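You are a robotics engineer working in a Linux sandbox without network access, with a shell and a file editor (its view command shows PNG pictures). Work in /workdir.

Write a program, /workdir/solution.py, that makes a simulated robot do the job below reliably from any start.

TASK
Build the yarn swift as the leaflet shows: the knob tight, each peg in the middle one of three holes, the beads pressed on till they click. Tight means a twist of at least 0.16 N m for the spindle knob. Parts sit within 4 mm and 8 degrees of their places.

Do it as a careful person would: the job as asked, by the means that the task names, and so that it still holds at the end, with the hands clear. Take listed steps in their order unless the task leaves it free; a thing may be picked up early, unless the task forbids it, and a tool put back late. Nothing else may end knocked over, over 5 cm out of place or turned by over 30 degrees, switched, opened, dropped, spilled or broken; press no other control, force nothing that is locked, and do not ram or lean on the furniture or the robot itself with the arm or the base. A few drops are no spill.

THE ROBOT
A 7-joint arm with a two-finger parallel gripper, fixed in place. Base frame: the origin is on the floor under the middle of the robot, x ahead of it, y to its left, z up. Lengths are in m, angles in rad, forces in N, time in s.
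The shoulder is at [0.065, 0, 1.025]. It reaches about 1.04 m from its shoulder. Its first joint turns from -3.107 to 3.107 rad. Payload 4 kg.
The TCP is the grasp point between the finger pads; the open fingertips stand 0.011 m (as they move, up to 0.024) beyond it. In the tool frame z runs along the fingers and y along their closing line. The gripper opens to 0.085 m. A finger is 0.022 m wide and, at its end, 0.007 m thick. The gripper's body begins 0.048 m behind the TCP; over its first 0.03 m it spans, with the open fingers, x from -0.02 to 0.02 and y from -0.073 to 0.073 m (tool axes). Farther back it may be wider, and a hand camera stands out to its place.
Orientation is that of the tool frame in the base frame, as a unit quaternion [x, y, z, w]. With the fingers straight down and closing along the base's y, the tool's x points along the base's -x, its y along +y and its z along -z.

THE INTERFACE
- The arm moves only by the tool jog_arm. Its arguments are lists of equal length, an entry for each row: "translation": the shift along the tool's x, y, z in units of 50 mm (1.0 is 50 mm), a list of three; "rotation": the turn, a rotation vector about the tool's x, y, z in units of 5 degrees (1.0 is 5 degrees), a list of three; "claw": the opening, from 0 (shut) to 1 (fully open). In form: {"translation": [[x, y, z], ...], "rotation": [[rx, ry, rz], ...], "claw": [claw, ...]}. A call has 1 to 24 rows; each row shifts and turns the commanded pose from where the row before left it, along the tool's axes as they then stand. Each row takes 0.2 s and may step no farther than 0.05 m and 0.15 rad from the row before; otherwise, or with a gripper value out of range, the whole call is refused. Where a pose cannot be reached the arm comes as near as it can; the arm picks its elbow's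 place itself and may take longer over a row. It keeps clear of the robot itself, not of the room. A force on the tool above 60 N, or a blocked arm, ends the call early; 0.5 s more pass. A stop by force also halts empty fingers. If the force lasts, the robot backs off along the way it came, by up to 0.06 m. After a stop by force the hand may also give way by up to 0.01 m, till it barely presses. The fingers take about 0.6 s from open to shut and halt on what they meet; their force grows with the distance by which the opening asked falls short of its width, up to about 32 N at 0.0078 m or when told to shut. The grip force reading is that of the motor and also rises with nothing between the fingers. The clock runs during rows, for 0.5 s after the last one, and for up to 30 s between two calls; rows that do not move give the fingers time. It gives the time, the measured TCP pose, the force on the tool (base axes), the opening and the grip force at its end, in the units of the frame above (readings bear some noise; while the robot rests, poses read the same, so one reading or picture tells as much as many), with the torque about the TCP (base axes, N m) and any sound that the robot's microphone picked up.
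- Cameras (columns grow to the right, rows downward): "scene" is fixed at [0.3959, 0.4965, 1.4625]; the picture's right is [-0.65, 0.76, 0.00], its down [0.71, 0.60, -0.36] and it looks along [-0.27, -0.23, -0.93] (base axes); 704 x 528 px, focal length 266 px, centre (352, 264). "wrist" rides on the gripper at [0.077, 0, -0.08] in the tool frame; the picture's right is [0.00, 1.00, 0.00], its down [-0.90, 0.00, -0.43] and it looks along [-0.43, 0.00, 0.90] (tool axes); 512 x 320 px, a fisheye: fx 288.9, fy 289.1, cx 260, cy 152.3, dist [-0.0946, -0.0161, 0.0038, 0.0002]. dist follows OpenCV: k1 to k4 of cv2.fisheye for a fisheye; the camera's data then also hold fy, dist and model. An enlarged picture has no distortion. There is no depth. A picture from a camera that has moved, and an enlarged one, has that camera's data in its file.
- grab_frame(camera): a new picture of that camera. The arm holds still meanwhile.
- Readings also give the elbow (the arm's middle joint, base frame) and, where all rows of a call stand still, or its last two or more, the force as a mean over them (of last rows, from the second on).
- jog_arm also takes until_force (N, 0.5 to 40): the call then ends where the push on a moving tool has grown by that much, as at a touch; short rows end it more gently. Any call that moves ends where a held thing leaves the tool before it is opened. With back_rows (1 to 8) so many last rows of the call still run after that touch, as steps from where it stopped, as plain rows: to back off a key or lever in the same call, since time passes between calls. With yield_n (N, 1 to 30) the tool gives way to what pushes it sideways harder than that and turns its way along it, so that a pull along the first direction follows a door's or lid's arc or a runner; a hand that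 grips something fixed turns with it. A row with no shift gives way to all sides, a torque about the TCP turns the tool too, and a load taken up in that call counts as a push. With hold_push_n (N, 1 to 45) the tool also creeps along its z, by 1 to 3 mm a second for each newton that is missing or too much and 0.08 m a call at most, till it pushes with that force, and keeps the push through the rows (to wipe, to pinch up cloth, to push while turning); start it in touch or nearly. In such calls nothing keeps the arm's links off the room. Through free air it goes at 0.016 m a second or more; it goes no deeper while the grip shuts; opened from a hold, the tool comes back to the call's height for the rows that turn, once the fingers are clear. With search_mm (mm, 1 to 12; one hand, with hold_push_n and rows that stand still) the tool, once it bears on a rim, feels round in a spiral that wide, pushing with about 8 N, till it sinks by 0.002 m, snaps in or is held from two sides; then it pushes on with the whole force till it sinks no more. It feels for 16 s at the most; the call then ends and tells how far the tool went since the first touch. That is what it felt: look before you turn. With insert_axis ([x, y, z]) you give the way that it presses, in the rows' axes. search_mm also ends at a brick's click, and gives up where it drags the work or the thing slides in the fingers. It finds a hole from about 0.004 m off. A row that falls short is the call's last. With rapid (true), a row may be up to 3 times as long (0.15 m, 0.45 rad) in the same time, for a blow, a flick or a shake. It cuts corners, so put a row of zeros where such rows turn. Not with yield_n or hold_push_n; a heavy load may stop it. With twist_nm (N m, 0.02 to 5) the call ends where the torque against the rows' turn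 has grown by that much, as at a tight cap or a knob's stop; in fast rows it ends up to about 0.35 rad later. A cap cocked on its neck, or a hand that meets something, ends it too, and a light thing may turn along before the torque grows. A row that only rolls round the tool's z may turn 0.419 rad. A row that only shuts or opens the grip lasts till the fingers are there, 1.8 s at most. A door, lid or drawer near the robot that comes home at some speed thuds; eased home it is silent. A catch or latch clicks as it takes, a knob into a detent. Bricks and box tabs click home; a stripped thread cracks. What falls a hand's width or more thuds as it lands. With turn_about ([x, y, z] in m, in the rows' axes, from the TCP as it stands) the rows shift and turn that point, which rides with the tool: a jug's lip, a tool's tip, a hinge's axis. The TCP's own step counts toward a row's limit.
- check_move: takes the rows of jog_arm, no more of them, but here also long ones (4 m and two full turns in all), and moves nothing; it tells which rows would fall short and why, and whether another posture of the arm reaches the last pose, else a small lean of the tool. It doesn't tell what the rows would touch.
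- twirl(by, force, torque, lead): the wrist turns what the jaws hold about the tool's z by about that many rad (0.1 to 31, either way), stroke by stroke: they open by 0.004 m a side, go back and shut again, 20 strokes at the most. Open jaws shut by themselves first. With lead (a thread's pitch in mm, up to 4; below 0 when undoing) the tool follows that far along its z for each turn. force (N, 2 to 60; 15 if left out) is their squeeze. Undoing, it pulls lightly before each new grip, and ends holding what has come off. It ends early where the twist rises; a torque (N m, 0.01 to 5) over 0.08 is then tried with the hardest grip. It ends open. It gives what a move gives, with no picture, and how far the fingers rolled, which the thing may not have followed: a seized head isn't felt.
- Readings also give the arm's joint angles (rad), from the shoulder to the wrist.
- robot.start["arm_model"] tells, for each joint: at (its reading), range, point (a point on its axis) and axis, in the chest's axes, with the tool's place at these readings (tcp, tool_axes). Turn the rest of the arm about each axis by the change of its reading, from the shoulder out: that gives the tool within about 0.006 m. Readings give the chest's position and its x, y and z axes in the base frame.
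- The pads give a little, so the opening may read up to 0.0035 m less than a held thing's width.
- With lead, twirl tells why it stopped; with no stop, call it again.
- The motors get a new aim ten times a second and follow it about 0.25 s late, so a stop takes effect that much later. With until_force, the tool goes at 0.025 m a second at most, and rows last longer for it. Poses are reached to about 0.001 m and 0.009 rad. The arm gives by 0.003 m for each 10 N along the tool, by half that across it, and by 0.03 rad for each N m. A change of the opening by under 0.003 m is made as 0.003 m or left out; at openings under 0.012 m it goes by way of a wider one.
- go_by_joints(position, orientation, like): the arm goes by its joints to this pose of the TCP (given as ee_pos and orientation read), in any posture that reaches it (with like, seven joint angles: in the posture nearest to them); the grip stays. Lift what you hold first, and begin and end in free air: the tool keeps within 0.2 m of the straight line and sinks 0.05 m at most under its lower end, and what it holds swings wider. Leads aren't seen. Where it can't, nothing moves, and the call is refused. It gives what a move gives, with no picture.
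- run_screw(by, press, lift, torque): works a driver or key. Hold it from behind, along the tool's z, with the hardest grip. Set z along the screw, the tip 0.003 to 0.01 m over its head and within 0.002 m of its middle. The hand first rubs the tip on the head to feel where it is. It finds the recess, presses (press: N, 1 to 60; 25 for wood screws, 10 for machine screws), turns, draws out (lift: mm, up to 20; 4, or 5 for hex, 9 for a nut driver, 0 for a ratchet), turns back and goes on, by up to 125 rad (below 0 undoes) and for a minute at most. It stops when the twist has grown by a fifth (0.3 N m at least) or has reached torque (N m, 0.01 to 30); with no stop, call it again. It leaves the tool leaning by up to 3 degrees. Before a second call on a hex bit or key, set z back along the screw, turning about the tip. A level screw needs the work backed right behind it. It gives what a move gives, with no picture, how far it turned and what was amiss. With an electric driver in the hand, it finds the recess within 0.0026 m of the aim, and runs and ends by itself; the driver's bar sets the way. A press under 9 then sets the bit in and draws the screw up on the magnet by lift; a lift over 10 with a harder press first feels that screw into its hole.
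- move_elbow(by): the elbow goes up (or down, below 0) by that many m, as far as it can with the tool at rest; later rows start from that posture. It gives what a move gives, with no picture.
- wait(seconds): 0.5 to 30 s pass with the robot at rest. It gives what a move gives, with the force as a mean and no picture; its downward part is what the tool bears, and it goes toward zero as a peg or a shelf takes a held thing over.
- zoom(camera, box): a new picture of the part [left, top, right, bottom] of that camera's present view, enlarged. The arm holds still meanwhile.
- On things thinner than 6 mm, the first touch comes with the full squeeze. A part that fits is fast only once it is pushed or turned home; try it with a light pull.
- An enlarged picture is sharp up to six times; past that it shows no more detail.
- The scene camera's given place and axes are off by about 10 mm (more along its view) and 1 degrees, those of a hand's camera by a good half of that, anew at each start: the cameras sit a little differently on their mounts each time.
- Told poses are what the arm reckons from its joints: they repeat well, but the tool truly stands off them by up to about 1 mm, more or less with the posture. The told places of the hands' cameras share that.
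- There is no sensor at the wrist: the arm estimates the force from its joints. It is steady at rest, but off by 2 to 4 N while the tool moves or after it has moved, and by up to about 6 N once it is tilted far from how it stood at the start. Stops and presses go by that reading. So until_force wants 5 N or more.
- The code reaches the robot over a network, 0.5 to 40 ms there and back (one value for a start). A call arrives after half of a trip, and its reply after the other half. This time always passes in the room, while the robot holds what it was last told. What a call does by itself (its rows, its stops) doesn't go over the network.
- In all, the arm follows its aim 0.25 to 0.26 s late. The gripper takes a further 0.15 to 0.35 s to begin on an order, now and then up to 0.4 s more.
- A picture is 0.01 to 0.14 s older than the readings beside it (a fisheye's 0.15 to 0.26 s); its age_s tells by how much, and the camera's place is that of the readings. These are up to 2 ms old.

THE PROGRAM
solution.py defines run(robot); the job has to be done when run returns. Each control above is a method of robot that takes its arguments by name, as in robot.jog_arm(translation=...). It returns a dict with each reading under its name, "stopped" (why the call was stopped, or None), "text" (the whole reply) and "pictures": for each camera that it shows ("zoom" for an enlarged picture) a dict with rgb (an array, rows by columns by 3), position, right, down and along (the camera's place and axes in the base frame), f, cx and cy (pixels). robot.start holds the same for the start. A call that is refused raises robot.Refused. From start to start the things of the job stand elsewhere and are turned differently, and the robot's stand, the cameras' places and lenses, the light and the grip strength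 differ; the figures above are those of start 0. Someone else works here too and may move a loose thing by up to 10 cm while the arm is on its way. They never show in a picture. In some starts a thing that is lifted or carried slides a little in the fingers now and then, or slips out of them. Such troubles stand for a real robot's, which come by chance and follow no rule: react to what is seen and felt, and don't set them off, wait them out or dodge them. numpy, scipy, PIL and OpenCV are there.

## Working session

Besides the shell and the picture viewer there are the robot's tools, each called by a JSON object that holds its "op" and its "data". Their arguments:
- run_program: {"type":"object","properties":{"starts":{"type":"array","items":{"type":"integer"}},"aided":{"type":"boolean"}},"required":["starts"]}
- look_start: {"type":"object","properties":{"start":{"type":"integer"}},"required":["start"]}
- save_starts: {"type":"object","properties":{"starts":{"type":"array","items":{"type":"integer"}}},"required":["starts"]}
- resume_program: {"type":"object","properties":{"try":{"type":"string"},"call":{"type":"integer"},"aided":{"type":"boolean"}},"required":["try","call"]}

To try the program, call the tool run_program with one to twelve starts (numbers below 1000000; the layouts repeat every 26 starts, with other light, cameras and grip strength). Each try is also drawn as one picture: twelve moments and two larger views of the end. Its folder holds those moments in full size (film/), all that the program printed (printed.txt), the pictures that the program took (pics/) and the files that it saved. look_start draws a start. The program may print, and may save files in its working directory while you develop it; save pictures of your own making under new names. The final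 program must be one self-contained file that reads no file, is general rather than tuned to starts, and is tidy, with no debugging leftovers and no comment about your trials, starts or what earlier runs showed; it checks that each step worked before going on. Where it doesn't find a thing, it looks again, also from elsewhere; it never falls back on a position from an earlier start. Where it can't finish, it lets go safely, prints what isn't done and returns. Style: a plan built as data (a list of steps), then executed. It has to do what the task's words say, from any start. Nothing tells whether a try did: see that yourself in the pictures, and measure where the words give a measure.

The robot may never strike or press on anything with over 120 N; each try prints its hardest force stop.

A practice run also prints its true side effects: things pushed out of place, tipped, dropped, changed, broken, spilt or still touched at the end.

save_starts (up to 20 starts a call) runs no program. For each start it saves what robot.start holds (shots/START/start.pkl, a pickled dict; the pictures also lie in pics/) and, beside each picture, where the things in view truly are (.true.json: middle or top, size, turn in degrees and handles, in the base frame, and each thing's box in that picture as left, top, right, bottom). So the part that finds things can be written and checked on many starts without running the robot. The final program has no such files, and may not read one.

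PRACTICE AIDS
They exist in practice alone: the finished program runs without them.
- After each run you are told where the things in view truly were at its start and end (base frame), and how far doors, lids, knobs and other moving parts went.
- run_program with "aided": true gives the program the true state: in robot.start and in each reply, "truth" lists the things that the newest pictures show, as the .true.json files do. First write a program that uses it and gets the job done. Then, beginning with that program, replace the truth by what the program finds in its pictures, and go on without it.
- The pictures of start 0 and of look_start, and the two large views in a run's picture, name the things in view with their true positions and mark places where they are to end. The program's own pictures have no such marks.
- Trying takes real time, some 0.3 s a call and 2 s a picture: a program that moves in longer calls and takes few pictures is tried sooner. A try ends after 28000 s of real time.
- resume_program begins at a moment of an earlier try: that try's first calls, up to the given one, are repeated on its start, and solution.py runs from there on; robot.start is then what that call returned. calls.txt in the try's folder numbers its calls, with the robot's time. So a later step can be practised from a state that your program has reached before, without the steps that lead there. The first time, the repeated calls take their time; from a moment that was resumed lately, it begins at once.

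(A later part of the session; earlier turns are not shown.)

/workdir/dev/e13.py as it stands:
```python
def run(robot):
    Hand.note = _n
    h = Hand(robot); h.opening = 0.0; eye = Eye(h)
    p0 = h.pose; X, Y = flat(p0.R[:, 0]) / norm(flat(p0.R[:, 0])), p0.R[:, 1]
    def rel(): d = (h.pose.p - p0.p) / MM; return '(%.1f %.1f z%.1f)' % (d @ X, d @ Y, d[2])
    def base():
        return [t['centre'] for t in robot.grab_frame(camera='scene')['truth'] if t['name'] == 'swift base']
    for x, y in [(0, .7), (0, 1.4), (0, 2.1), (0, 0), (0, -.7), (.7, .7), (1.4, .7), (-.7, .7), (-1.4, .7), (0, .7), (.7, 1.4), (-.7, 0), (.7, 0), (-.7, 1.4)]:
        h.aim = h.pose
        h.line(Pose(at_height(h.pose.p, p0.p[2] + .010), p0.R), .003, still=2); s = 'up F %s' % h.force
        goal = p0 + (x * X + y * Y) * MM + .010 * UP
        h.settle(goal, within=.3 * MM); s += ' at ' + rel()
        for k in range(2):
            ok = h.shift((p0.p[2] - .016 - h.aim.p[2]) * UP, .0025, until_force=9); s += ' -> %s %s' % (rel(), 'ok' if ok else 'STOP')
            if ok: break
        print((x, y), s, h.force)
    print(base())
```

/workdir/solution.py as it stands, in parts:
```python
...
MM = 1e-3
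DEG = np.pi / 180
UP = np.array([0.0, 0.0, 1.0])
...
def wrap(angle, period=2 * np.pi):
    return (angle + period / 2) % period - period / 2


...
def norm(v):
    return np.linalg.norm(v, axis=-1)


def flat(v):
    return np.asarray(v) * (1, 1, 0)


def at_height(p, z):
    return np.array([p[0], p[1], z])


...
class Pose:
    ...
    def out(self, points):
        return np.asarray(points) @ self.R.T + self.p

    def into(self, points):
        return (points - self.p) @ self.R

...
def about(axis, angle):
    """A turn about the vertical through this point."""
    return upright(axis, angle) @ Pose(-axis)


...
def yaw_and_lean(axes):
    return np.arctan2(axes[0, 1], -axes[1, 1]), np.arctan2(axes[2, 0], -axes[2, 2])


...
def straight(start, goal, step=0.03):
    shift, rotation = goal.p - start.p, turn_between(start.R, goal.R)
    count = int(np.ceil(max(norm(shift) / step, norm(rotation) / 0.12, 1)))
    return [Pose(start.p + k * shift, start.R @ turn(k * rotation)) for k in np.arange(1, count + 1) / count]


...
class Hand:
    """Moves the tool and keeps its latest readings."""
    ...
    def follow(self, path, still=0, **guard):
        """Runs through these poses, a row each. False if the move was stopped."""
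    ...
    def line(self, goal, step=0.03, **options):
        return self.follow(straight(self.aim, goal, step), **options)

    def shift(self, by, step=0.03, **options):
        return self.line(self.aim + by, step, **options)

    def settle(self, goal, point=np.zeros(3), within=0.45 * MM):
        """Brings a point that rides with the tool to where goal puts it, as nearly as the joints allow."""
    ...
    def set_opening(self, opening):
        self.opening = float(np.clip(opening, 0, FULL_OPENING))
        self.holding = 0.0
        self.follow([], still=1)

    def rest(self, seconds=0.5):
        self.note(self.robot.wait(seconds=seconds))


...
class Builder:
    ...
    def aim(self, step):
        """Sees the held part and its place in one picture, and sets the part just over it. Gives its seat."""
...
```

{"op": "resume_program", "data": {"try": "035_start3", "call": 187, "aided": true}}

```text
start 3: the program crashed; ended at 211 s after 0 calls; force stops 0; side effects: sw race is still touched; picture: runs/037_start3/film.png
truly, at the start (base frame, m): swift base middle [0.565, 0.261, 0.794], turned -53.0 degrees; ball bearing middle [0.811, 0.08, 0.745], turned -50.0 degrees; thrust washer middle [0.759, 0.139, 0.744], turned 20.0 degrees; brass collar middle [0.805, -0.022, 0.746], turned 142.0 degrees; pale arm middle [0.484, 0.159, 0.751], turned -46.0 degrees; dark arm middle [0.453, 0.101, 0.751], turned -45.0 degrees; yarn peg middle [0.665, -0.049, 0.795], turned 100.0 degrees; yarn rest disc middle [0.358, 0.423, 0.745], turned 128.0 degrees; yarn peg middle [0.714, -0.04, 0.795], turned 100.0 degrees; yarn rest disc middle [0.444, 0.33, 0.745], turned 177.0 degrees; yarn peg middle [0.674, -0.098, 0.795], turned 100.0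 degrees; yarn rest disc middle [0.178, 0.4, 0.745], turned 134.0 degrees; yarn peg middle [0.723, -0.09, 0.795], turned 100.0 degrees; yarn rest disc middle [0.275, 0.372, 0.745], turned 111.0 degrees; spindle knob middle [0.627, 0.109, 0.749], turned 80.0 degrees; peg bead middle [0.503, 0.37, 0.75], turned -96.0 degrees
truly, at the end (base frame, m): swift base middle [0.565, 0.261, 0.794], turned -53.0 degrees; ball bearing middle [0.565, 0.262, 0.835], turned -20.0 degrees; thrust washer middle [0.759, 0.139, 0.744], turned 20.0 degrees; brass collar middle [0.805, -0.022, 0.746], turned 142.0 degrees; pale arm middle [0.484, 0.159, 0.751], turned -46.0 degrees; dark arm middle [0.453, 0.101, 0.751], turned -45.0 degrees; yarn peg middle [0.665, -0.049, 0.795], turned 100.0 degrees; yarn rest disc middle [0.358, 0.423, 0.745], turned 128.0 degrees; yarn peg middle [0.714, -0.04, 0.795], turned 100.0 degrees; yarn rest disc middle [0.444, 0.33, 0.745], turned 177.0 degrees; yarn peg middle [0.674, -0.098, 0.795], turned 100.0 degrees; yarn rest disc middle [0.178, 0.4, 0.745], turned 134.0 degrees; yarn peg middle [0.723, -0.09, 0.795], turned 100.0 degrees; yarn rest disc middle [0.275, 0.372, 0.745], turned 111.0 degrees; spindle knob middle [0.627, 0.109, 0.749], turned 80.0 degrees; peg bead middle [0.503, 0.37, 0.75], turned -96.0 degrees
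Traceback (most recent call last):
  File "solution.py", line 1965, in run
    h = Hand(robot); h.opening = 0.0; eye = Eye(h)
                                            ~~~^^^
  File "solution.py", line 717, in __init__
    self.lens = hand.robot.start["pictures"]["wrist"]
                ~~~~~~~~~~~~~~~~~~~~~~~~~~~~^^^^^^^^^
KeyError: 'wrist'
```

```bash
cd /workdir; sed -i 's/; eye = Eye(h)//' dev/e13.py; cat dev/p[1-6].py dev/dbg.py dev/e13.py > solution.py
```

```text
(no output)
```

{"op": "resume_program", "data": {"try": "035_start3", "call": 187, "aided": true}}

```text
start 3: the program ran to its end; ended at 319 s after 78 calls; force stops 0; side effects: sw race is still touched; picture: runs/038_start3/film.png
truly, at the start (base frame, m): swift base middle [0.565, 0.261, 0.794], turned -53.0 degrees; ball bearing middle [0.811, 0.08, 0.745], turned -50.0 degrees; thrust washer middle [0.759, 0.139, 0.744], turned 20.0 degrees; brass collar middle [0.805, -0.022, 0.746], turned 142.0 degrees; pale arm middle [0.484, 0.159, 0.751], turned -46.0 degrees; dark arm middle [0.453, 0.101, 0.751], turned -45.0 degrees; yarn peg middle [0.665, -0.049, 0.795], turned 100.0 degrees; yarn rest disc middle [0.358, 0.423, 0.745], turned 128.0 degrees; yarn peg middle [0.714, -0.04, 0.795], turned 100.0 degrees; yarn rest disc middle [0.444, 0.33, 0.745], turned 177.0 degrees; yarn peg middle [0.674, -0.098, 0.795], turned 100.0 degrees; yarn rest disc middle [0.178, 0.4, 0.745], turned 134.0 degrees; yarn peg middle [0.723, -0.09, 0.795], turned 100.0 degrees; yarn rest disc middle [0.275, 0.372, 0.745], turned 111.0 degrees; spindle knob middle [0.627, 0.109, 0.749], turned 80.0 degrees; peg bead middle [0.503, 0.37, 0.75], turned -96.0 degrees
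truly, at the end (base frame, m): swift base middle [0.563, 0.26, 0.794], turned -52.0 degrees; ball bearing middle [0.564, 0.26, 0.837], turned -19.0 degrees; thrust washer middle [0.759, 0.139, 0.744], turned 20.0 degrees; brass collar middle [0.805, -0.022, 0.746], turned 142.0 degrees; pale arm middle [0.484, 0.159, 0.751], turned -46.0 degrees; dark arm middle [0.453, 0.101, 0.751], turned -45.0 degrees; yarn peg middle [0.665, -0.049, 0.795], turned 100.0 degrees; yarn rest disc middle [0.358, 0.423, 0.745], turned 128.0 degrees; yarn peg middle [0.714, -0.04, 0.795], turned 100.0 degrees; yarn rest disc middle [0.444, 0.33, 0.745], turned 177.0 degrees; yarn peg middle [0.674, -0.098, 0.795], turned 100.0 degrees; yarn rest disc middle [0.178, 0.4, 0.745], turned 134.0 degrees; yarn peg middle [0.723, -0.09, 0.795], turned 100.0 degrees; yarn rest disc middle [0.275, 0.372, 0.745], turned 111.0 degrees; spindle knob middle [0.627, 0.109, 0.749], turned 80.0 degrees; peg bead middle [0.503, 0.37, 0.75], turned -96.0 degrees
(0, 0.7) up F [2.  1.3 0.3] at (0.2 0.6 z9.8) -> (0.5 0.4 z2.6) STOP -> (0.4 0.5 z0.3) STOP [2.5 1.9 0.8]
(0, 1.4) up F [0.8 1.7 1.4] at (0.0 1.3 z9.9) -> (-0.0 1.1 z0.7) STOP -> (-0.1 1.2 z-1.6) STOP [0.3 1.1 1. ]
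(0, 2.1) up F [0.7 0.4 1.3] at (-0.3 2.4 z9.9) -> (-0.0 1.3 z-14.0) ok [-1.3  2.1  2.8]
(0, 0) up F [1.1 0.3 2.4] at (0.1 0.3 z9.7) -> (-0.3 0.4 z-17.0) ok [ 1.3 -1.4  1.5]
(0, -0.7) up F [2.3 0.1 0. ] at (-0.2 -0.4 z10.3) -> (-0.4 -0.1 z-1.1) STOP -> (-0.5 0.2 z-4.4) STOP [ 3.   0.6 -5.1]
(0.7, 0.7) up F [ 1.3 -1.1  1.8] at (0.6 0.4 z9.8) -> (1.1 -0.1 z5.4) STOP -> (0.9 -0.1 z4.9) STOP [ 1.3 -0.4  2.5]
(1.4, 0.7) up F [0.8 0.2 4.1] at (1.4 1.0 z10.4) -> (1.4 0.2 z5.7) STOP -> (1.4 0.2 z5.7) STOP [-1.6  3.2  3.4]
(-0.7, 0.7) up F [-1.9  3.5 -2.2] at (-0.3 0.9 z10.4) -> (0.4 0.1 z3.9) STOP -> (0.3 0.1 z3.8) STOP [3.7 3.9 3.1]
(-1.4, 0.7) up F [ 2.8  4.5 -5.2] at (-1.8 0.7 z9.8) -> (-1.8 0.5 z5.7) STOP -> (-1.8 0.7 z5.4) STOP [-0.1 -1.5  1.3]
(0, 0.7) up F [ 0.1 -1.3  0.8] at (-0.5 0.7 z10.2) -> (-0.8 0.3 z6.1) STOP -> (-0.7 0.2 z6.1) STOP [-2.1 -2.8  4.2]
(0.7, 1.4) up F [-2.1 -1.4 -1.2] at (0.3 1.7 z9.2) -> (0.4 1.4 z6.0) STOP -> (0.4 1.4 z5.9) STOP [ 0.6 -0.5  4.8]
(-0.7, 0) up F [ 1.8 -0.7  3.5] at (-0.6 0.2 z10.7) -> (0.3 0.6 z6.1) STOP -> (-0.2 0.7 z5.5) STOP [2.  0.1 3. ]
(0.7, 0) up F [2.  0.1 2.7] at (0.4 -0.0 z9.9) -> (0.2 0.8 z6.3) STOP -> (-0.0 0.7 z5.9) STOP [ 1.  -1.7  2.3]
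(-0.7, 1.4) up F [ 0.2 -1.5  2.5] at (-0.6 1.5 z9.6) -> (0.0 1.0 z5.4) STOP -> (0.1 1.2 z5.3) STOP [ 1.7 -1.3  1.6]
[[0.563, 0.26, 0.794]]
```

```bash
cd /workdir; cat > dev/e13.py <<'EOF'
def run(robot):
    Hand.note = _n
    h = Hand(robot); h.opening = 0.0
    p0 = h.pose; X, Y = flat(p0.R[:, 0]) / norm(flat(p0.R[:, 0])), p0.R[:, 1]
    def rel(): d = (h.pose.p - p0.p) / MM; return '(%.1f %.1f z%.1f)' % (d @ X, d @ Y, d[2])
    def tr():
        T = robot.grab_frame(camera='scene')['truth'] + robot.grab_frame(camera='wrist')['truth']
        g = lambda n: [t for t in T if t['name'] == n][0]
        return np.array(g('swift base')['centre'][:2]) * 1000, g('ball bearing')['centre'][2] * 1000 - 745.5, g('ball bearing')['tilt']
    z = 0.0
    for x, y, lift in [(0, .7, 7), (0, 0, 7), (0, 1.4, 7), (.7, .7, 7), (-.7, .7, 7), (0, -.6, 7), (0, 2, 7), (1.2, .7, 7), (-1.2, .7, 7), (0, .7, 10), (0, 0, 10)]:
        h.aim = h.pose
        h.line(Pose(at_height(h.pose.p, p0.p[2] + .010), p0.R), .003, still=2); s = 'up F %s' % h.force
        goal = p0 + (x * X + y * Y) * MM + lift * MM * UP
        h.settle(goal, within=.3 * MM); s += ' at ' + rel() + ' F %s' % h.force
        h.set_opening(.051); h.rest(.5); b, zb, tilt = tr()
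        print((x, y), s, '->', b, zb, tilt, h.heard); h.heard = ''
        down = p0 + .7 * MM * Y + (zb - 89.5) * MM * UP
        h.line(down, .005); h.settle(down, within=.4 * MM); h.set_opening(0)
EOF
cat dev/p[1-6].py dev/dbg.py dev/e13.py > solution.py
```

```text
(no output)
```

{"op": "resume_program", "data": {"try": "035_start3", "call": 187, "aided": true}}

```text
start 3: the program ran to its end; ended at 324 s after 115 calls; force stops 0; side effects: sw race is still touched; picture: runs/039_start3/film.png
truly, at the start (base frame, m): swift base middle [0.565, 0.261, 0.794], turned -53.0 degrees; ball bearing middle [0.811, 0.08, 0.745], turned -50.0 degrees; thrust washer middle [0.759, 0.139, 0.744], turned 20.0 degrees; brass collar middle [0.805, -0.022, 0.746], turned 142.0 degrees; pale arm middle [0.484, 0.159, 0.751], turned -46.0 degrees; dark arm middle [0.453, 0.101, 0.751], turned -45.0 degrees; yarn peg middle [0.665, -0.049, 0.795], turned 100.0 degrees; yarn rest disc middle [0.358, 0.423, 0.745], turned 128.0 degrees; yarn peg middle [0.714, -0.04, 0.795], turned 100.0 degrees; yarn rest disc middle [0.444, 0.33, 0.745], turned 177.0 degrees; yarn peg middle [0.674, -0.098, 0.795], turned 100.0 degrees; yarn rest disc middle [0.178, 0.4, 0.745], turned 134.0 degrees; yarn peg middle [0.723, -0.09, 0.795], turned 100.0 degrees; yarn rest disc middle [0.275, 0.372, 0.745], turned 111.0 degrees; spindle knob middle [0.627, 0.109, 0.749], turned 80.0 degrees; peg bead middle [0.503, 0.37, 0.75], turned -96.0 degrees
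truly, at the end (base frame, m): swift base middle [0.565, 0.261, 0.794], turned -53.0 degrees; ball bearing middle [0.565, 0.261, 0.838], turned -18.0 degrees; thrust washer middle [0.759, 0.139, 0.744], turned 20.0 degrees; brass collar middle [0.805, -0.022, 0.746], turned 142.0 degrees; pale arm middle [0.484, 0.159, 0.751], turned -46.0 degrees; dark arm middle [0.453, 0.101, 0.751], turned -45.0 degrees; yarn peg middle [0.665, -0.049, 0.795], turned 100.0 degrees; yarn rest disc middle [0.358, 0.423, 0.745], turned 128.0 degrees; yarn peg middle [0.714, -0.04, 0.795], turned 100.0 degrees; yarn rest disc middle [0.444, 0.33, 0.745], turned 177.0 degrees; yarn peg middle [0.674, -0.098, 0.795], turned 100.0 degrees; yarn rest disc middle [0.178, 0.4, 0.745], turned 134.0 degrees; yarn peg middle [0.723, -0.09, 0.795], turned 100.0 degrees; yarn rest disc middle [0.275, 0.372, 0.745], turned 111.0 degrees; spindle knob middle [0.627, 0.109, 0.749], turned 80.0 degrees; peg bead middle [0.503, 0.37, 0.75], turned -96.0 degrees
(0, 0.7) up F [2.  1.3 0.3] at (0.1 1.0 z6.9) F [1.9 1.3 1.6] -> [565. 261.] 92.5 1 
(0, 0) up F [2.2 0.5 1.5] at (0.1 0.1 z7.2) F [1.9 1.  1.5] -> [565. 261.] 91.5 0 
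(0, 1.4) up F [2.2 0.5 1.1] at (-0.1 1.4 z6.8) F [1.2 0.2 1.6] -> [565. 261.] 91.5 7 
(0.7, 0.7) up F [ 1.  -1.2  0.1] at (0.7 0.8 z6.2) F [ 1.1 -1.   0.2] -> [565. 261.] 92.5 2 
(-0.7, 0.7) up F [ 1.7 -0.9 -0.1] at (-0.9 0.8 z6.9) F [2.7 0.  0.6] -> [565. 261.] 90.5 7 
(0, -0.6) up F [1.3 0.1 0.1] at (0.2 -0.3 z6.5) F [ 0.8 -1.5 -0.2] -> [565. 261.] 91.5 8 
(0, 2) up F [ 0.5  0.  -0.1] at (-0.0 1.8 z7.9) F [ 0.7 -0.3  0.9] -> [565. 261.] 91.5 10 
(1.2, 0.7) up F [ 0.4 -1.  -0.4] at (0.7 1.1 z6.8) F [-3.9 -5.7 -1. ] -> [565. 261.] 93.5 3 
(-1.2, 0.7) up F [ 0.5 -0.7 -0.3] at (-1.1 0.6 z7.2) F [-0.7  0.6  0.6] -> [565. 261.] 93.5 6 
(0, 0.7) up F [-1.6 -0.7  1.9] at (0.2 1.0 z10.1) F [-1.5 -0.7  1.8] -> [565. 261.] 92.5 8 
(0, 0) up F [ 1.1 -0.6  1.8] at (-0.4 0.1 z9.9) F [ 1.6 -1.2  1.9] -> [565. 261.] 92.5 3
```

```bash
cd /workdir; cat > dev/e13.py <<'EOF'
def run(robot):
    Hand.note = _n
    h = Hand(robot); h.opening = 0.0
    p0 = h.pose; X, Y = flat(p0.R[:, 0]) / norm(flat(p0.R[:, 0])), p0.R[:, 1]
    axis = p0.p + .7 * MM * Y + 3.7 * MM * X
    hold = p0.into(axis - .7 * MM * Y)
    def rel(): d = (h.pose.out(hold) - axis) / MM; return '(%.1f %.1f z%.1f)' % (d @ X, d @ Y, d[2])
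    def tr():
        T = robot.grab_frame(camera='scene')['truth'] + robot.grab_frame(camera='wrist')['truth']
        g = lambda n: [t for t in T if t['name'] == n][0]
        return np.array(g('swift base')['centre'][:2]) * 1000, g('swift base')['yaw'], g('ball bearing')['yaw']
    for yaw in (6, 12, 18, 24, 30, 36, 42, -6, -12, -18, -24, -30):
        h.aim = h.pose
        h.line(Pose(at_height(h.pose.p, p0.p[2] + .010), h.pose.R), .003, still=2); s = 'up F %s' % h.force
        goal = about(axis, yaw * DEG) @ (p0 + .7 * MM * Y) + .010 * UP
        h.follow(straight(h.aim, goal, .002)[:0] + [about(axis, a) @ (p0 + .7 * MM * Y) + .010 * UP for a in np.linspace(wrap(yaw_and_lean(h.pose.R)[0] - yaw_and_lean(p0.R)[0]), yaw * DEG, 8)], still=2)
        h.settle(goal, hold, within=.3 * MM); s += ' at ' + rel()
        ok = h.shift((p0.p[2] - .010 - h.aim.p[2]) * UP, .002, until_force=6); s += ' -> %s %s' % (rel(), 'ok' if ok else 'STOP')
        print(yaw, s, h.force, *tr())
EOF
cat dev/p[1-6].py dev/dbg.py dev/e13.py > solution.py
```

```text
(no output)
```

{"op": "resume_program", "data": {"try": "035_start3", "call": 187, "aided": true}}

```text
start 3: the program ran to its end; ended at 335 s after 93 calls; force stops 0; side effects: sw race is still touched; picture: runs/040_start3/film.png
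truly, at the start (base frame, m): swift base middle [0.565, 0.261, 0.794], turned -53.0 degrees; ball bearing middle [0.811, 0.08, 0.745], turned -50.0 degrees; thrust washer middle [0.759, 0.139, 0.744], turned 20.0 degrees; brass collar middle [0.805, -0.022, 0.746], turned 142.0 degrees; pale arm middle [0.484, 0.159, 0.751], turned -46.0 degrees; dark arm middle [0.453, 0.101, 0.751], turned -45.0 degrees; yarn peg middle [0.665, -0.049, 0.795], turned 100.0 degrees; yarn rest disc middle [0.358, 0.423, 0.745], turned 128.0 degrees; yarn peg middle [0.714, -0.04, 0.795], turned 100.0 degrees; yarn rest disc middle [0.444, 0.33, 0.745], turned 177.0 degrees; yarn peg middle [0.674, -0.098, 0.795], turned 100.0 degrees; yarn rest disc middle [0.178, 0.4, 0.745], turned 134.0 degrees; yarn peg middle [0.723, -0.09, 0.795], turned 100.0 degrees; yarn rest disc middle [0.275, 0.372, 0.745], turned 111.0 degrees; spindle knob middle [0.627, 0.109, 0.749], turned 80.0 degrees; peg bead middle [0.503, 0.37, 0.75], turned -96.0 degrees
truly, at the end (base frame, m): swift base middle [0.565, 0.261, 0.794], turned -53.0 degrees; ball bearing middle [0.565, 0.261, 0.839], turned -48.0 degrees; thrust washer middle [0.759, 0.139, 0.744], turned 20.0 degrees; brass collar middle [0.805, -0.022, 0.746], turned 142.0 degrees; pale arm middle [0.484, 0.159, 0.751], turned -46.0 degrees; dark arm middle [0.453, 0.101, 0.751], turned -45.0 degrees; yarn peg middle [0.665, -0.049, 0.795], turned 100.0 degrees; yarn rest disc middle [0.358, 0.423, 0.745], turned 128.0 degrees; yarn peg middle [0.714, -0.04, 0.795], turned 100.0 degrees; yarn rest disc middle [0.444, 0.33, 0.745], turned 177.0 degrees; yarn peg middle [0.674, -0.098, 0.795], turned 100.0 degrees; yarn rest disc middle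 [0.178, 0.4, 0.745], turned 134.0 degrees; yarn peg middle [0.723, -0.09, 0.795], turned 100.0 degrees; yarn rest disc middle [0.275, 0.372, 0.745], turned 111.0 degrees; spindle knob middle [0.627, 0.109, 0.749], turned 80.0 degrees; peg bead middle [0.503, 0.37, 0.75], turned -96.0 degrees
6 up F [2.  1.3 0.3] at (-0.1 -0.0 z9.9) -> (0.2 -0.2 z-9.9) ok [ 0.6 -0.5  1.4] [565. 261.] -53.0 -14.0
12 up F [1.7 0.2 1.5] at (0.3 -0.0 z10.2) -> (0.2 0.1 z-10.3) ok [ 1.  -0.1  1.1] [565. 261.] -53.0 -8.0
18 up F [-0.1  0.9  1.8] at (-0.2 0.2 z9.5) -> (-0.4 -0.2 z-10.3) ok [1.2 0.1 2.5] [565. 261.] -53.0 -2.0
24 up F [2.5 0.1 3.7] at (-0.1 0.1 z10.1) -> (0.5 -0.0 z-10.6) ok [ 1.2 -1.9  2.4] [565. 261.] -53.0 4.0
30 up F [1.6 0.9 2.8] at (0.3 -0.2 z10.3) -> (-0.3 0.1 z0.6) STOP [ 1.8  0.5 -2.5] [565. 261.] -53.0 11.0
36 up F [1.5 0.  3.6] at (0.2 -0.3 z10.7) -> (-0.0 -0.1 z-7.1) ok [-1.6 -1.   1.5] [565. 261.] -53.0 17.0
42 up F [0.8 1.1 1.7] at (-0.0 0.1 z9.9) -> (0.2 -0.1 z-9.8) ok [-2.  -2.7  2.8] [565. 261.] -53.0 22.0
-6 up F [ 0.  -0.8  0.6] at (0.4 0.5 z9.5) -> (-0.2 0.1 z0.1) STOP [ 1.2 -1.   4.2] [565. 261.] -53.0 -26.0
-12 up F [0.3 0.  0.2] at (0.3 -0.3 z10.6) -> (-0.1 -0.1 z-9.7) ok [ 1.6 -0.6  0.8] [565. 261.] -53.0 -31.0
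-18 up F [ 1.  -1.   0.5] at (0.2 -0.0 z9.3) -> (0.1 0.0 z-11.2) ok [ 0.5 -0.4  0.7] [565. 261.] -53.0 -37.0
-24 up F [ 2.8 -1.1  1.5] at (0.5 0.5 z10.2) -> (-0.1 0.1 z-9.6) ok [ 0.1 -1.6  0.3] [565. 261.] -53.0 -43.0
-30 up F [-0.6 -0.9 -0.4] at (-0.2 0.1 z9.8) -> (0.1 0.2 z7.3) STOP [ 1.3 -1.7  0.9] [565. 261.] -53.0 -48.0
```

```bash
cd /workdir; ls dev | head -80; wc -l dev/p[1-6].py dev/dbg.py; cat dev/mk.sh; cat dev/p1.py
```

```text
bak
base0.py
base1.py
cmp.py
dbg.py
e1.py
e10.py
e11.py
e12.py
e13.py
e2.py
e3.py
e4.py
e5.py
e6.py
e7.py
e8.py
e9.py
gbj.py
lib.py
mk.sh
mont.py
p1.py
p2.py
p3.py
p4.py
p5.py
p6.py
st.sh
sub.py
t1.py
t10.py
t11.py
t12.py
t13.py
t14.py
t15.py
t16.py
t17.py
t2.py
t3.py
t4.py
t5.py
t6.py
t7.py
t8.py
t9.py
vis0.py
  316 dev/p1.py
  161 dev/p2.py
  300 dev/p3.py
  203 dev/p4.py
  225 dev/p5.py
  671 dev/p6.py
   86 dev/dbg.py
 1962 total
#!/bin/bash
# usage: mk.sh [extra python line]
cd /workdir; cat dev/p1.py dev/p2.py dev/p3.py dev/p4.py dev/p5.py dev/p6.py dev/dbg.py > solution.py; echo "$1" >> solution.py; python3 -c "import ast;ast.parse(open('solution.py').read())"; python3 -m pyflakes solution.py 2>/dev/null | head
"""Builds the yarn swift: finds the parts with the hand camera and fits them in the leaflet's order."""
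from collections import Counter
from dataclasses import dataclass, field, replace
from typing import Callable

import cv2
import numpy as np
from scipy.optimize import least_squares
from scipy.spatial.transform import Rotation

MM = 1e-3
DEG = np.pi / 180
UP = np.array([0.0, 0.0, 1.0])
TABLE = 0.74


class Trouble(Exception):
    """An attempt at a step went wrong."""


class Lost(Trouble):
    """A part is nowhere to be found; trying again won't help."""


# ---------------------------------------------------------------- geometry

def wrap(angle, period=2 * np.pi):
    return (angle + period / 2) % period - period / 2


def heading(angle):
    """Level unit vectors at these angles from the x axis."""
    angle = np.asarray(angle, float)
    return np.stack([np.cos(angle), np.sin(angle), np.zeros_like(angle)], -1)


def turn(vector):
    return Rotation.from_rotvec(vector).as_matrix()


def turn_between(a, b):
    """The rotation vector from axes a to axes b, given in a."""
    return Rotation.from_matrix(a.T @ b).as_rotvec()


def norm(v):
    return np.linalg.norm(v, axis=-1)


def flat(v):
    return np.asarray(v) * (1, 1, 0)


def at_height(p, z):
    return np.array([p[0], p[1], z])


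@dataclass(frozen=True)
class Pose:
    p: np.ndarray
    R: np.ndarray = field(default_factory=lambda: np.eye(3))

    def __matmul__(self, other):
        return Pose(self.out(other.p), self.R @ other.R)

    def __add__(self, shift):
        return Pose(self.p + shift, self.R)

    def inverse(self):
        back = np.linalg.inv(self.R)
        return Pose(-back @ self.p, back)

    def out(self, points):
        return np.asarray(points) @ self.R.T + self.p

    def into(self, points):
        return (points - self.p) @ self.R

    @property
    def yaw(self):
        return np.arctan2(self.R[1, 0], self.R[0, 0])

    @property
    def tilt(self):
        return np.arccos(np.clip(self.R[2, 2], -1, 1))


def upright(p, yaw=0.0):
    return Pose(np.asarray(p, float), turn(yaw * UP))


def about(axis, angle):
    """A turn about the vertical through this point."""
    return upright(axis, angle) @ Pose(-axis)


@dataclass(frozen=True)
class Solid:
    """A box, or with round=True a cylinder about z of radius half[0]."""
    pose: Pose
    half: np.ndarray
    round: bool = False

    def distance(self, points):
        q = np.abs(self.pose.into(points))
        if self.round:
            q = np.stack([np.hypot(q[..., 0], q[..., 1]), q[..., 2]], -1) - self.half[::2]
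        else:
            q = q - self.half
        return norm(np.maximum(q, 0)) + np.minimum(q.max(-1), 0)

    def surface(self):
        """Points along its edges, about a centimetre apart."""
        x, y, z = self.half
        if self.round:
            rim = x * heading(np.arange(20) * np.pi / 10)
            points = [rim + up * UP for up in np.linspace(-z, z, int(z / 0.006) + 2)]
        else:
            points = [[(along, a, b) for a in (-y, y) for b in (-z, z)]
                      for along in np.linspace(-x, x, int(x / 0.006) + 2)]
        return self.pose.out(np.vstack(points))


def cylinder(radius, low, high):
    return Solid(Pose(UP * (low + high) / 2 * MM), np.array([radius, radius, (high - low) / 2]) * MM, True)


def block(x0, x1, width, low, high):
    return Solid(Pose(np.array([x0 + x1, 0, low + high]) / 2 * MM), np.array([x1 - x0, width, high - low]) / 2 * MM)


def distance_to(solids, points):
    nearest = np.full(points.shape[:-1], np.inf)
    for solid in solids:
        nearest = np.minimum(nearest, solid.distance(points))
    return nearest


# ---------------------------------------------------------------- the parts
# A part's frame has its origin in the middle of its underside. Sizes are in mm here. An outline is a
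# list of edges, each a row of points with a row of tangents, as seen from an eye in the part's frame.

def circle(radius, z, x=0.0, n=48):
    out = heading(np.arange(n) * 2 * np.pi / n)
    return radius * out + (x, 0, z), np.cross(UP, out)


def near_arc(radius, z, eye, n=16):
    half = 0.85 * np.arccos(min(1.0, radius / max(norm(eye[:2]), 1e-6)))
    out = heading(np.arctan2(eye[1], eye[0]) + np.linspace(-half, half, n if half > 0.3 else 0))
    return radius * out + z * UP, np.cross(UP, out)


def segment(a, b, n):
    a, b = np.array(a, float), np.array(b, float)
    return a + (np.arange(n)[:, None] + 0.5) / n * (b - a), np.tile((b - a) / norm(b - a), (n, 1))


def flanks(radius, low, high, eye, n=12):
    away = norm(eye[:2])
    if away < 1.6 * radius:
        return []
    sides = radius * heading(np.arctan2(eye[1], eye[0]) + np.array([-1, 1]) * np.arccos(radius / away))
    return [segment(side + low * UP, side + high * UP, n) for side in sides]


def dome(radius, z, eye, n=48):
    """The contour of a ball, where it lies on the ball's upper half."""
    sight = eye - z * UP
    away = norm(sight)
    axes = np.linalg.svd(sight[None])[2]
    out = heading(np.arange(n) * 2 * np.pi / n) @ axes[[1, 2, 0]]
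    points = sight * (radius / away) ** 2 + out * radius * np.sqrt(1 - (radius / away) ** 2)
    upper = points[:, 2] > -1.0
    return points[upper] + z * UP, np.cross(sight / away, out)[upper]


def ring_outline(height, *radii):
    return lambda eye: [circle(r, height, n=48 if r > 10 else 32) for r in radii]


def base_outline(eye):
    return [circle(75.3, 5.5, n=72), circle(66, 15.5, n=72), circle(20.8, 40.6), circle(2, 108, n=20),
            *flanks(4.7, 46, 92, eye)]


def arm_outline(notched_top):
    def outline(eye):
        edges = [circle(5.2, 11 if notched_top else 22, n=32)]
        for end in (-1, 1):
            edges += [circle(5.25, 22, x=end * x, n=32) for x in (100, 140, 180)]
            edges += [segment((end * 18, y, 22), (end * 198, y, 22), 45) for y in (-15, 15)]
            edges += [segment((end * x, -13, 22), (end * x, 13, 22), 8) for x in (200, 15.4)[:1 + notched_top]]
        return edges
    return outline


def cross_outline(eye):
    edges = [circle(5.25, 22, x=x, n=16) for x in (100, 180)] + [segment((200, -13, 22), (200, 13, 22), 6)]
    edges += [segment((28, y, 22), (198, y, 22), 30) for y in (-15, 15)]
    quarters = [turn(k * np.pi / 2 * UP) for k in range(4)]
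    return [(points @ quarter, tangents @ quarter) for points, tangents in edges for quarter in quarters]


def knob_outline(eye):
    """The ten-sided top, the edges that bound the knob, and its round neck."""
    edges = [near_arc(14, 0, eye)]
    for side in range(10):
        out = heading((side + 0.5) * np.pi / 5)
        facets = [-UP, out, 0.8 * out + 0.6 * UP, UP]
        for (r, z), below, above in zip([(17, 6), (17, 14), (14.05, 18)], facets, facets[1:]):
            a, b = r * heading(np.array([side, side + 1]) * np.pi / 5) + z * UP
            if z == 18 or (below @ (eye - a)) * (above @ (eye - a)) < 0:
                edges.append(segment(0.9 * a + 0.1 * b, 0.1 * a + 0.9 * b, 7))
    return edges


def peg_outline(eye):
    far_side = -flat(eye)
    return [circle(2.68, 101, n=24), near_arc(3.92, 99.4, far_side), near_arc(6.9, 89.7, far_side, 24),
            near_arc(6.9, 16.5, eye, 20), *flanks(6.9, 20, 86, eye, 16), *flanks(3.92, 93, 99, eye, 4)]


def bead_outline(eye):
    return [dome(10.95, 9.5, eye), near_arc(10.95, 0, eye, 20)]


def rack_outline(eye):
    corners = 50 * np.array([[1, 1, 0], [-1, 1, 0], [-1, -1, 0], [1, -1, 0], [1, 1, 0]]) + 21 * UP
    return [segment(a, b, 20) for a, b in zip(corners, corners[1:])]


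# Colours are judged as (red, green, blue), scaled so that the table's brightness is 1.

def red(c):
    return c[0] > 1.5 * c[1]


def teal(c):
    return c[1] > 1.2 * c[0]


def plain(c):
    return not red(c) and not teal(c)


def light(c):
    return plain(c) and c[1] ** 2 > 1.22 * c[2]


def dark(c):
    return plain(c) and not light(c)


@dataclass(frozen=True, eq=False)
class Kind:
    name: str
    outline: Callable
    solids: tuple
    size: tuple             # length, breadth and height (mm)
    colour: Callable
    count: int = 1
    period: float = 0.0     # the turn after which it looks the same; 0 if it is round
    width: float = 0.0      # between the fingers (mm)
    grip: tuple = (0, 1.5)  # x and z (mm) of the fingers' lowest corner
    leans: tuple = (25, 35, 15, 50)     # of the fingers from the part's axis (degrees), the best first
    telling: int = 20       # so many points of its outline have to show to tell it from other things


def ring(name, colour, height, *radii, **more):
    across = 2 * radii[0]
    return Kind(name, ring_outline(height, *radii), (cylinder(radii[0], 0, height),), (across, across, height),
                colour, width=across, **more)


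BASE = Kind("base", base_outline, (cylinder(75, 0, 5.5), cylinder(66, 0, 15.5), cylinder(42, 0, 23),
                                   cylinder(20.8, 0, 40.6), cylinder(4.7, 0, 94), cylinder(2, 0, 108)),
            (150, 150, 108), light, width=10, grip=(0, 55), leans=(25, 35))
BEARING = ring("ball bearing", plain, 11, 20, 16.3, 9, 5.1)
WASHER = ring("thrust washer", light, 9, 25, 5.1)
COLLAR = ring("brass collar", plain, 12, 17.9, 5.1)
DISC = ring("yarn rest disc", teal, 10, 23.9, 7.5, count=4, leans=(30, 40, 50))
PALE_ARM = Kind("pale arm", arm_outline(True),
                (block(-200, -15.4, 30, 0, 22), block(15.4, 200, 30, 0, 22), block(-16, 16, 30, 0, 11)),
                (400, 30, 22), light, period=np.pi, width=30, leans=(10, 20, 30))
DARK_ARM = Kind("dark arm", arm_outline(False), (block(-200, 200, 30, 0, 22),),
                (400, 30, 22), dark, period=np.pi, width=30, grip=(-30, 1.5), leans=(10, 20, 30))
KNOB = Kind("spindle knob", knob_outline, (cylinder(16.5, 6, 14), cylinder(13.5, 0, 18)),
            (34, 34, 18), dark, period=np.pi / 5, width=32.5, leans=(0,))
PEG = Kind("yarn peg", peg_outline, (cylinder(5, 0, 16), cylinder(6.9, 16, 89), cylinder(3, 89, 101)),
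           (14, 14, 101), plain, count=4, width=14, grip=(0, 57), leans=(20, 27, 12, 35), telling=60)
BEAD = Kind("peg bead", bead_outline, (cylinder(10.9, 0, 10), cylinder(6, 0, 18)),
            (22, 22, 20), red, count=4, width=22)
RACK = Kind("peg rack", rack_outline, (block(-50, 50, 100, 0, 21),), (100, 100, 21), light, period=np.pi / 2)
CROSS = Kind("cross", cross_outline, (), (400, 400, 22), plain, period=np.pi / 2, width=30, grip=(-185, 8))
KINDS = (BASE, RACK, PALE_ARM, DARK_ARM, BEARING, WASHER, COLLAR, KNOB, DISC, BEAD, PEG)
RACK_HOLES = np.array([(x, y, 4.7) for x in (-25, 25) for y in (-25, 25)]) * MM


@dataclass(eq=False)
class Thing:
    kind: Kind
    pose: Pose
    fitted: bool = False

    def solids(self):
        return [replace(s, pose=self.pose @ s.pose) for s in self.kind.solids]

    def surface(self):
        return np.vstack([s.surface() for s in self.solids()])

    @property
    def top(self):
        return self.pose.out(self.kind.size[2] * MM * UP)
```

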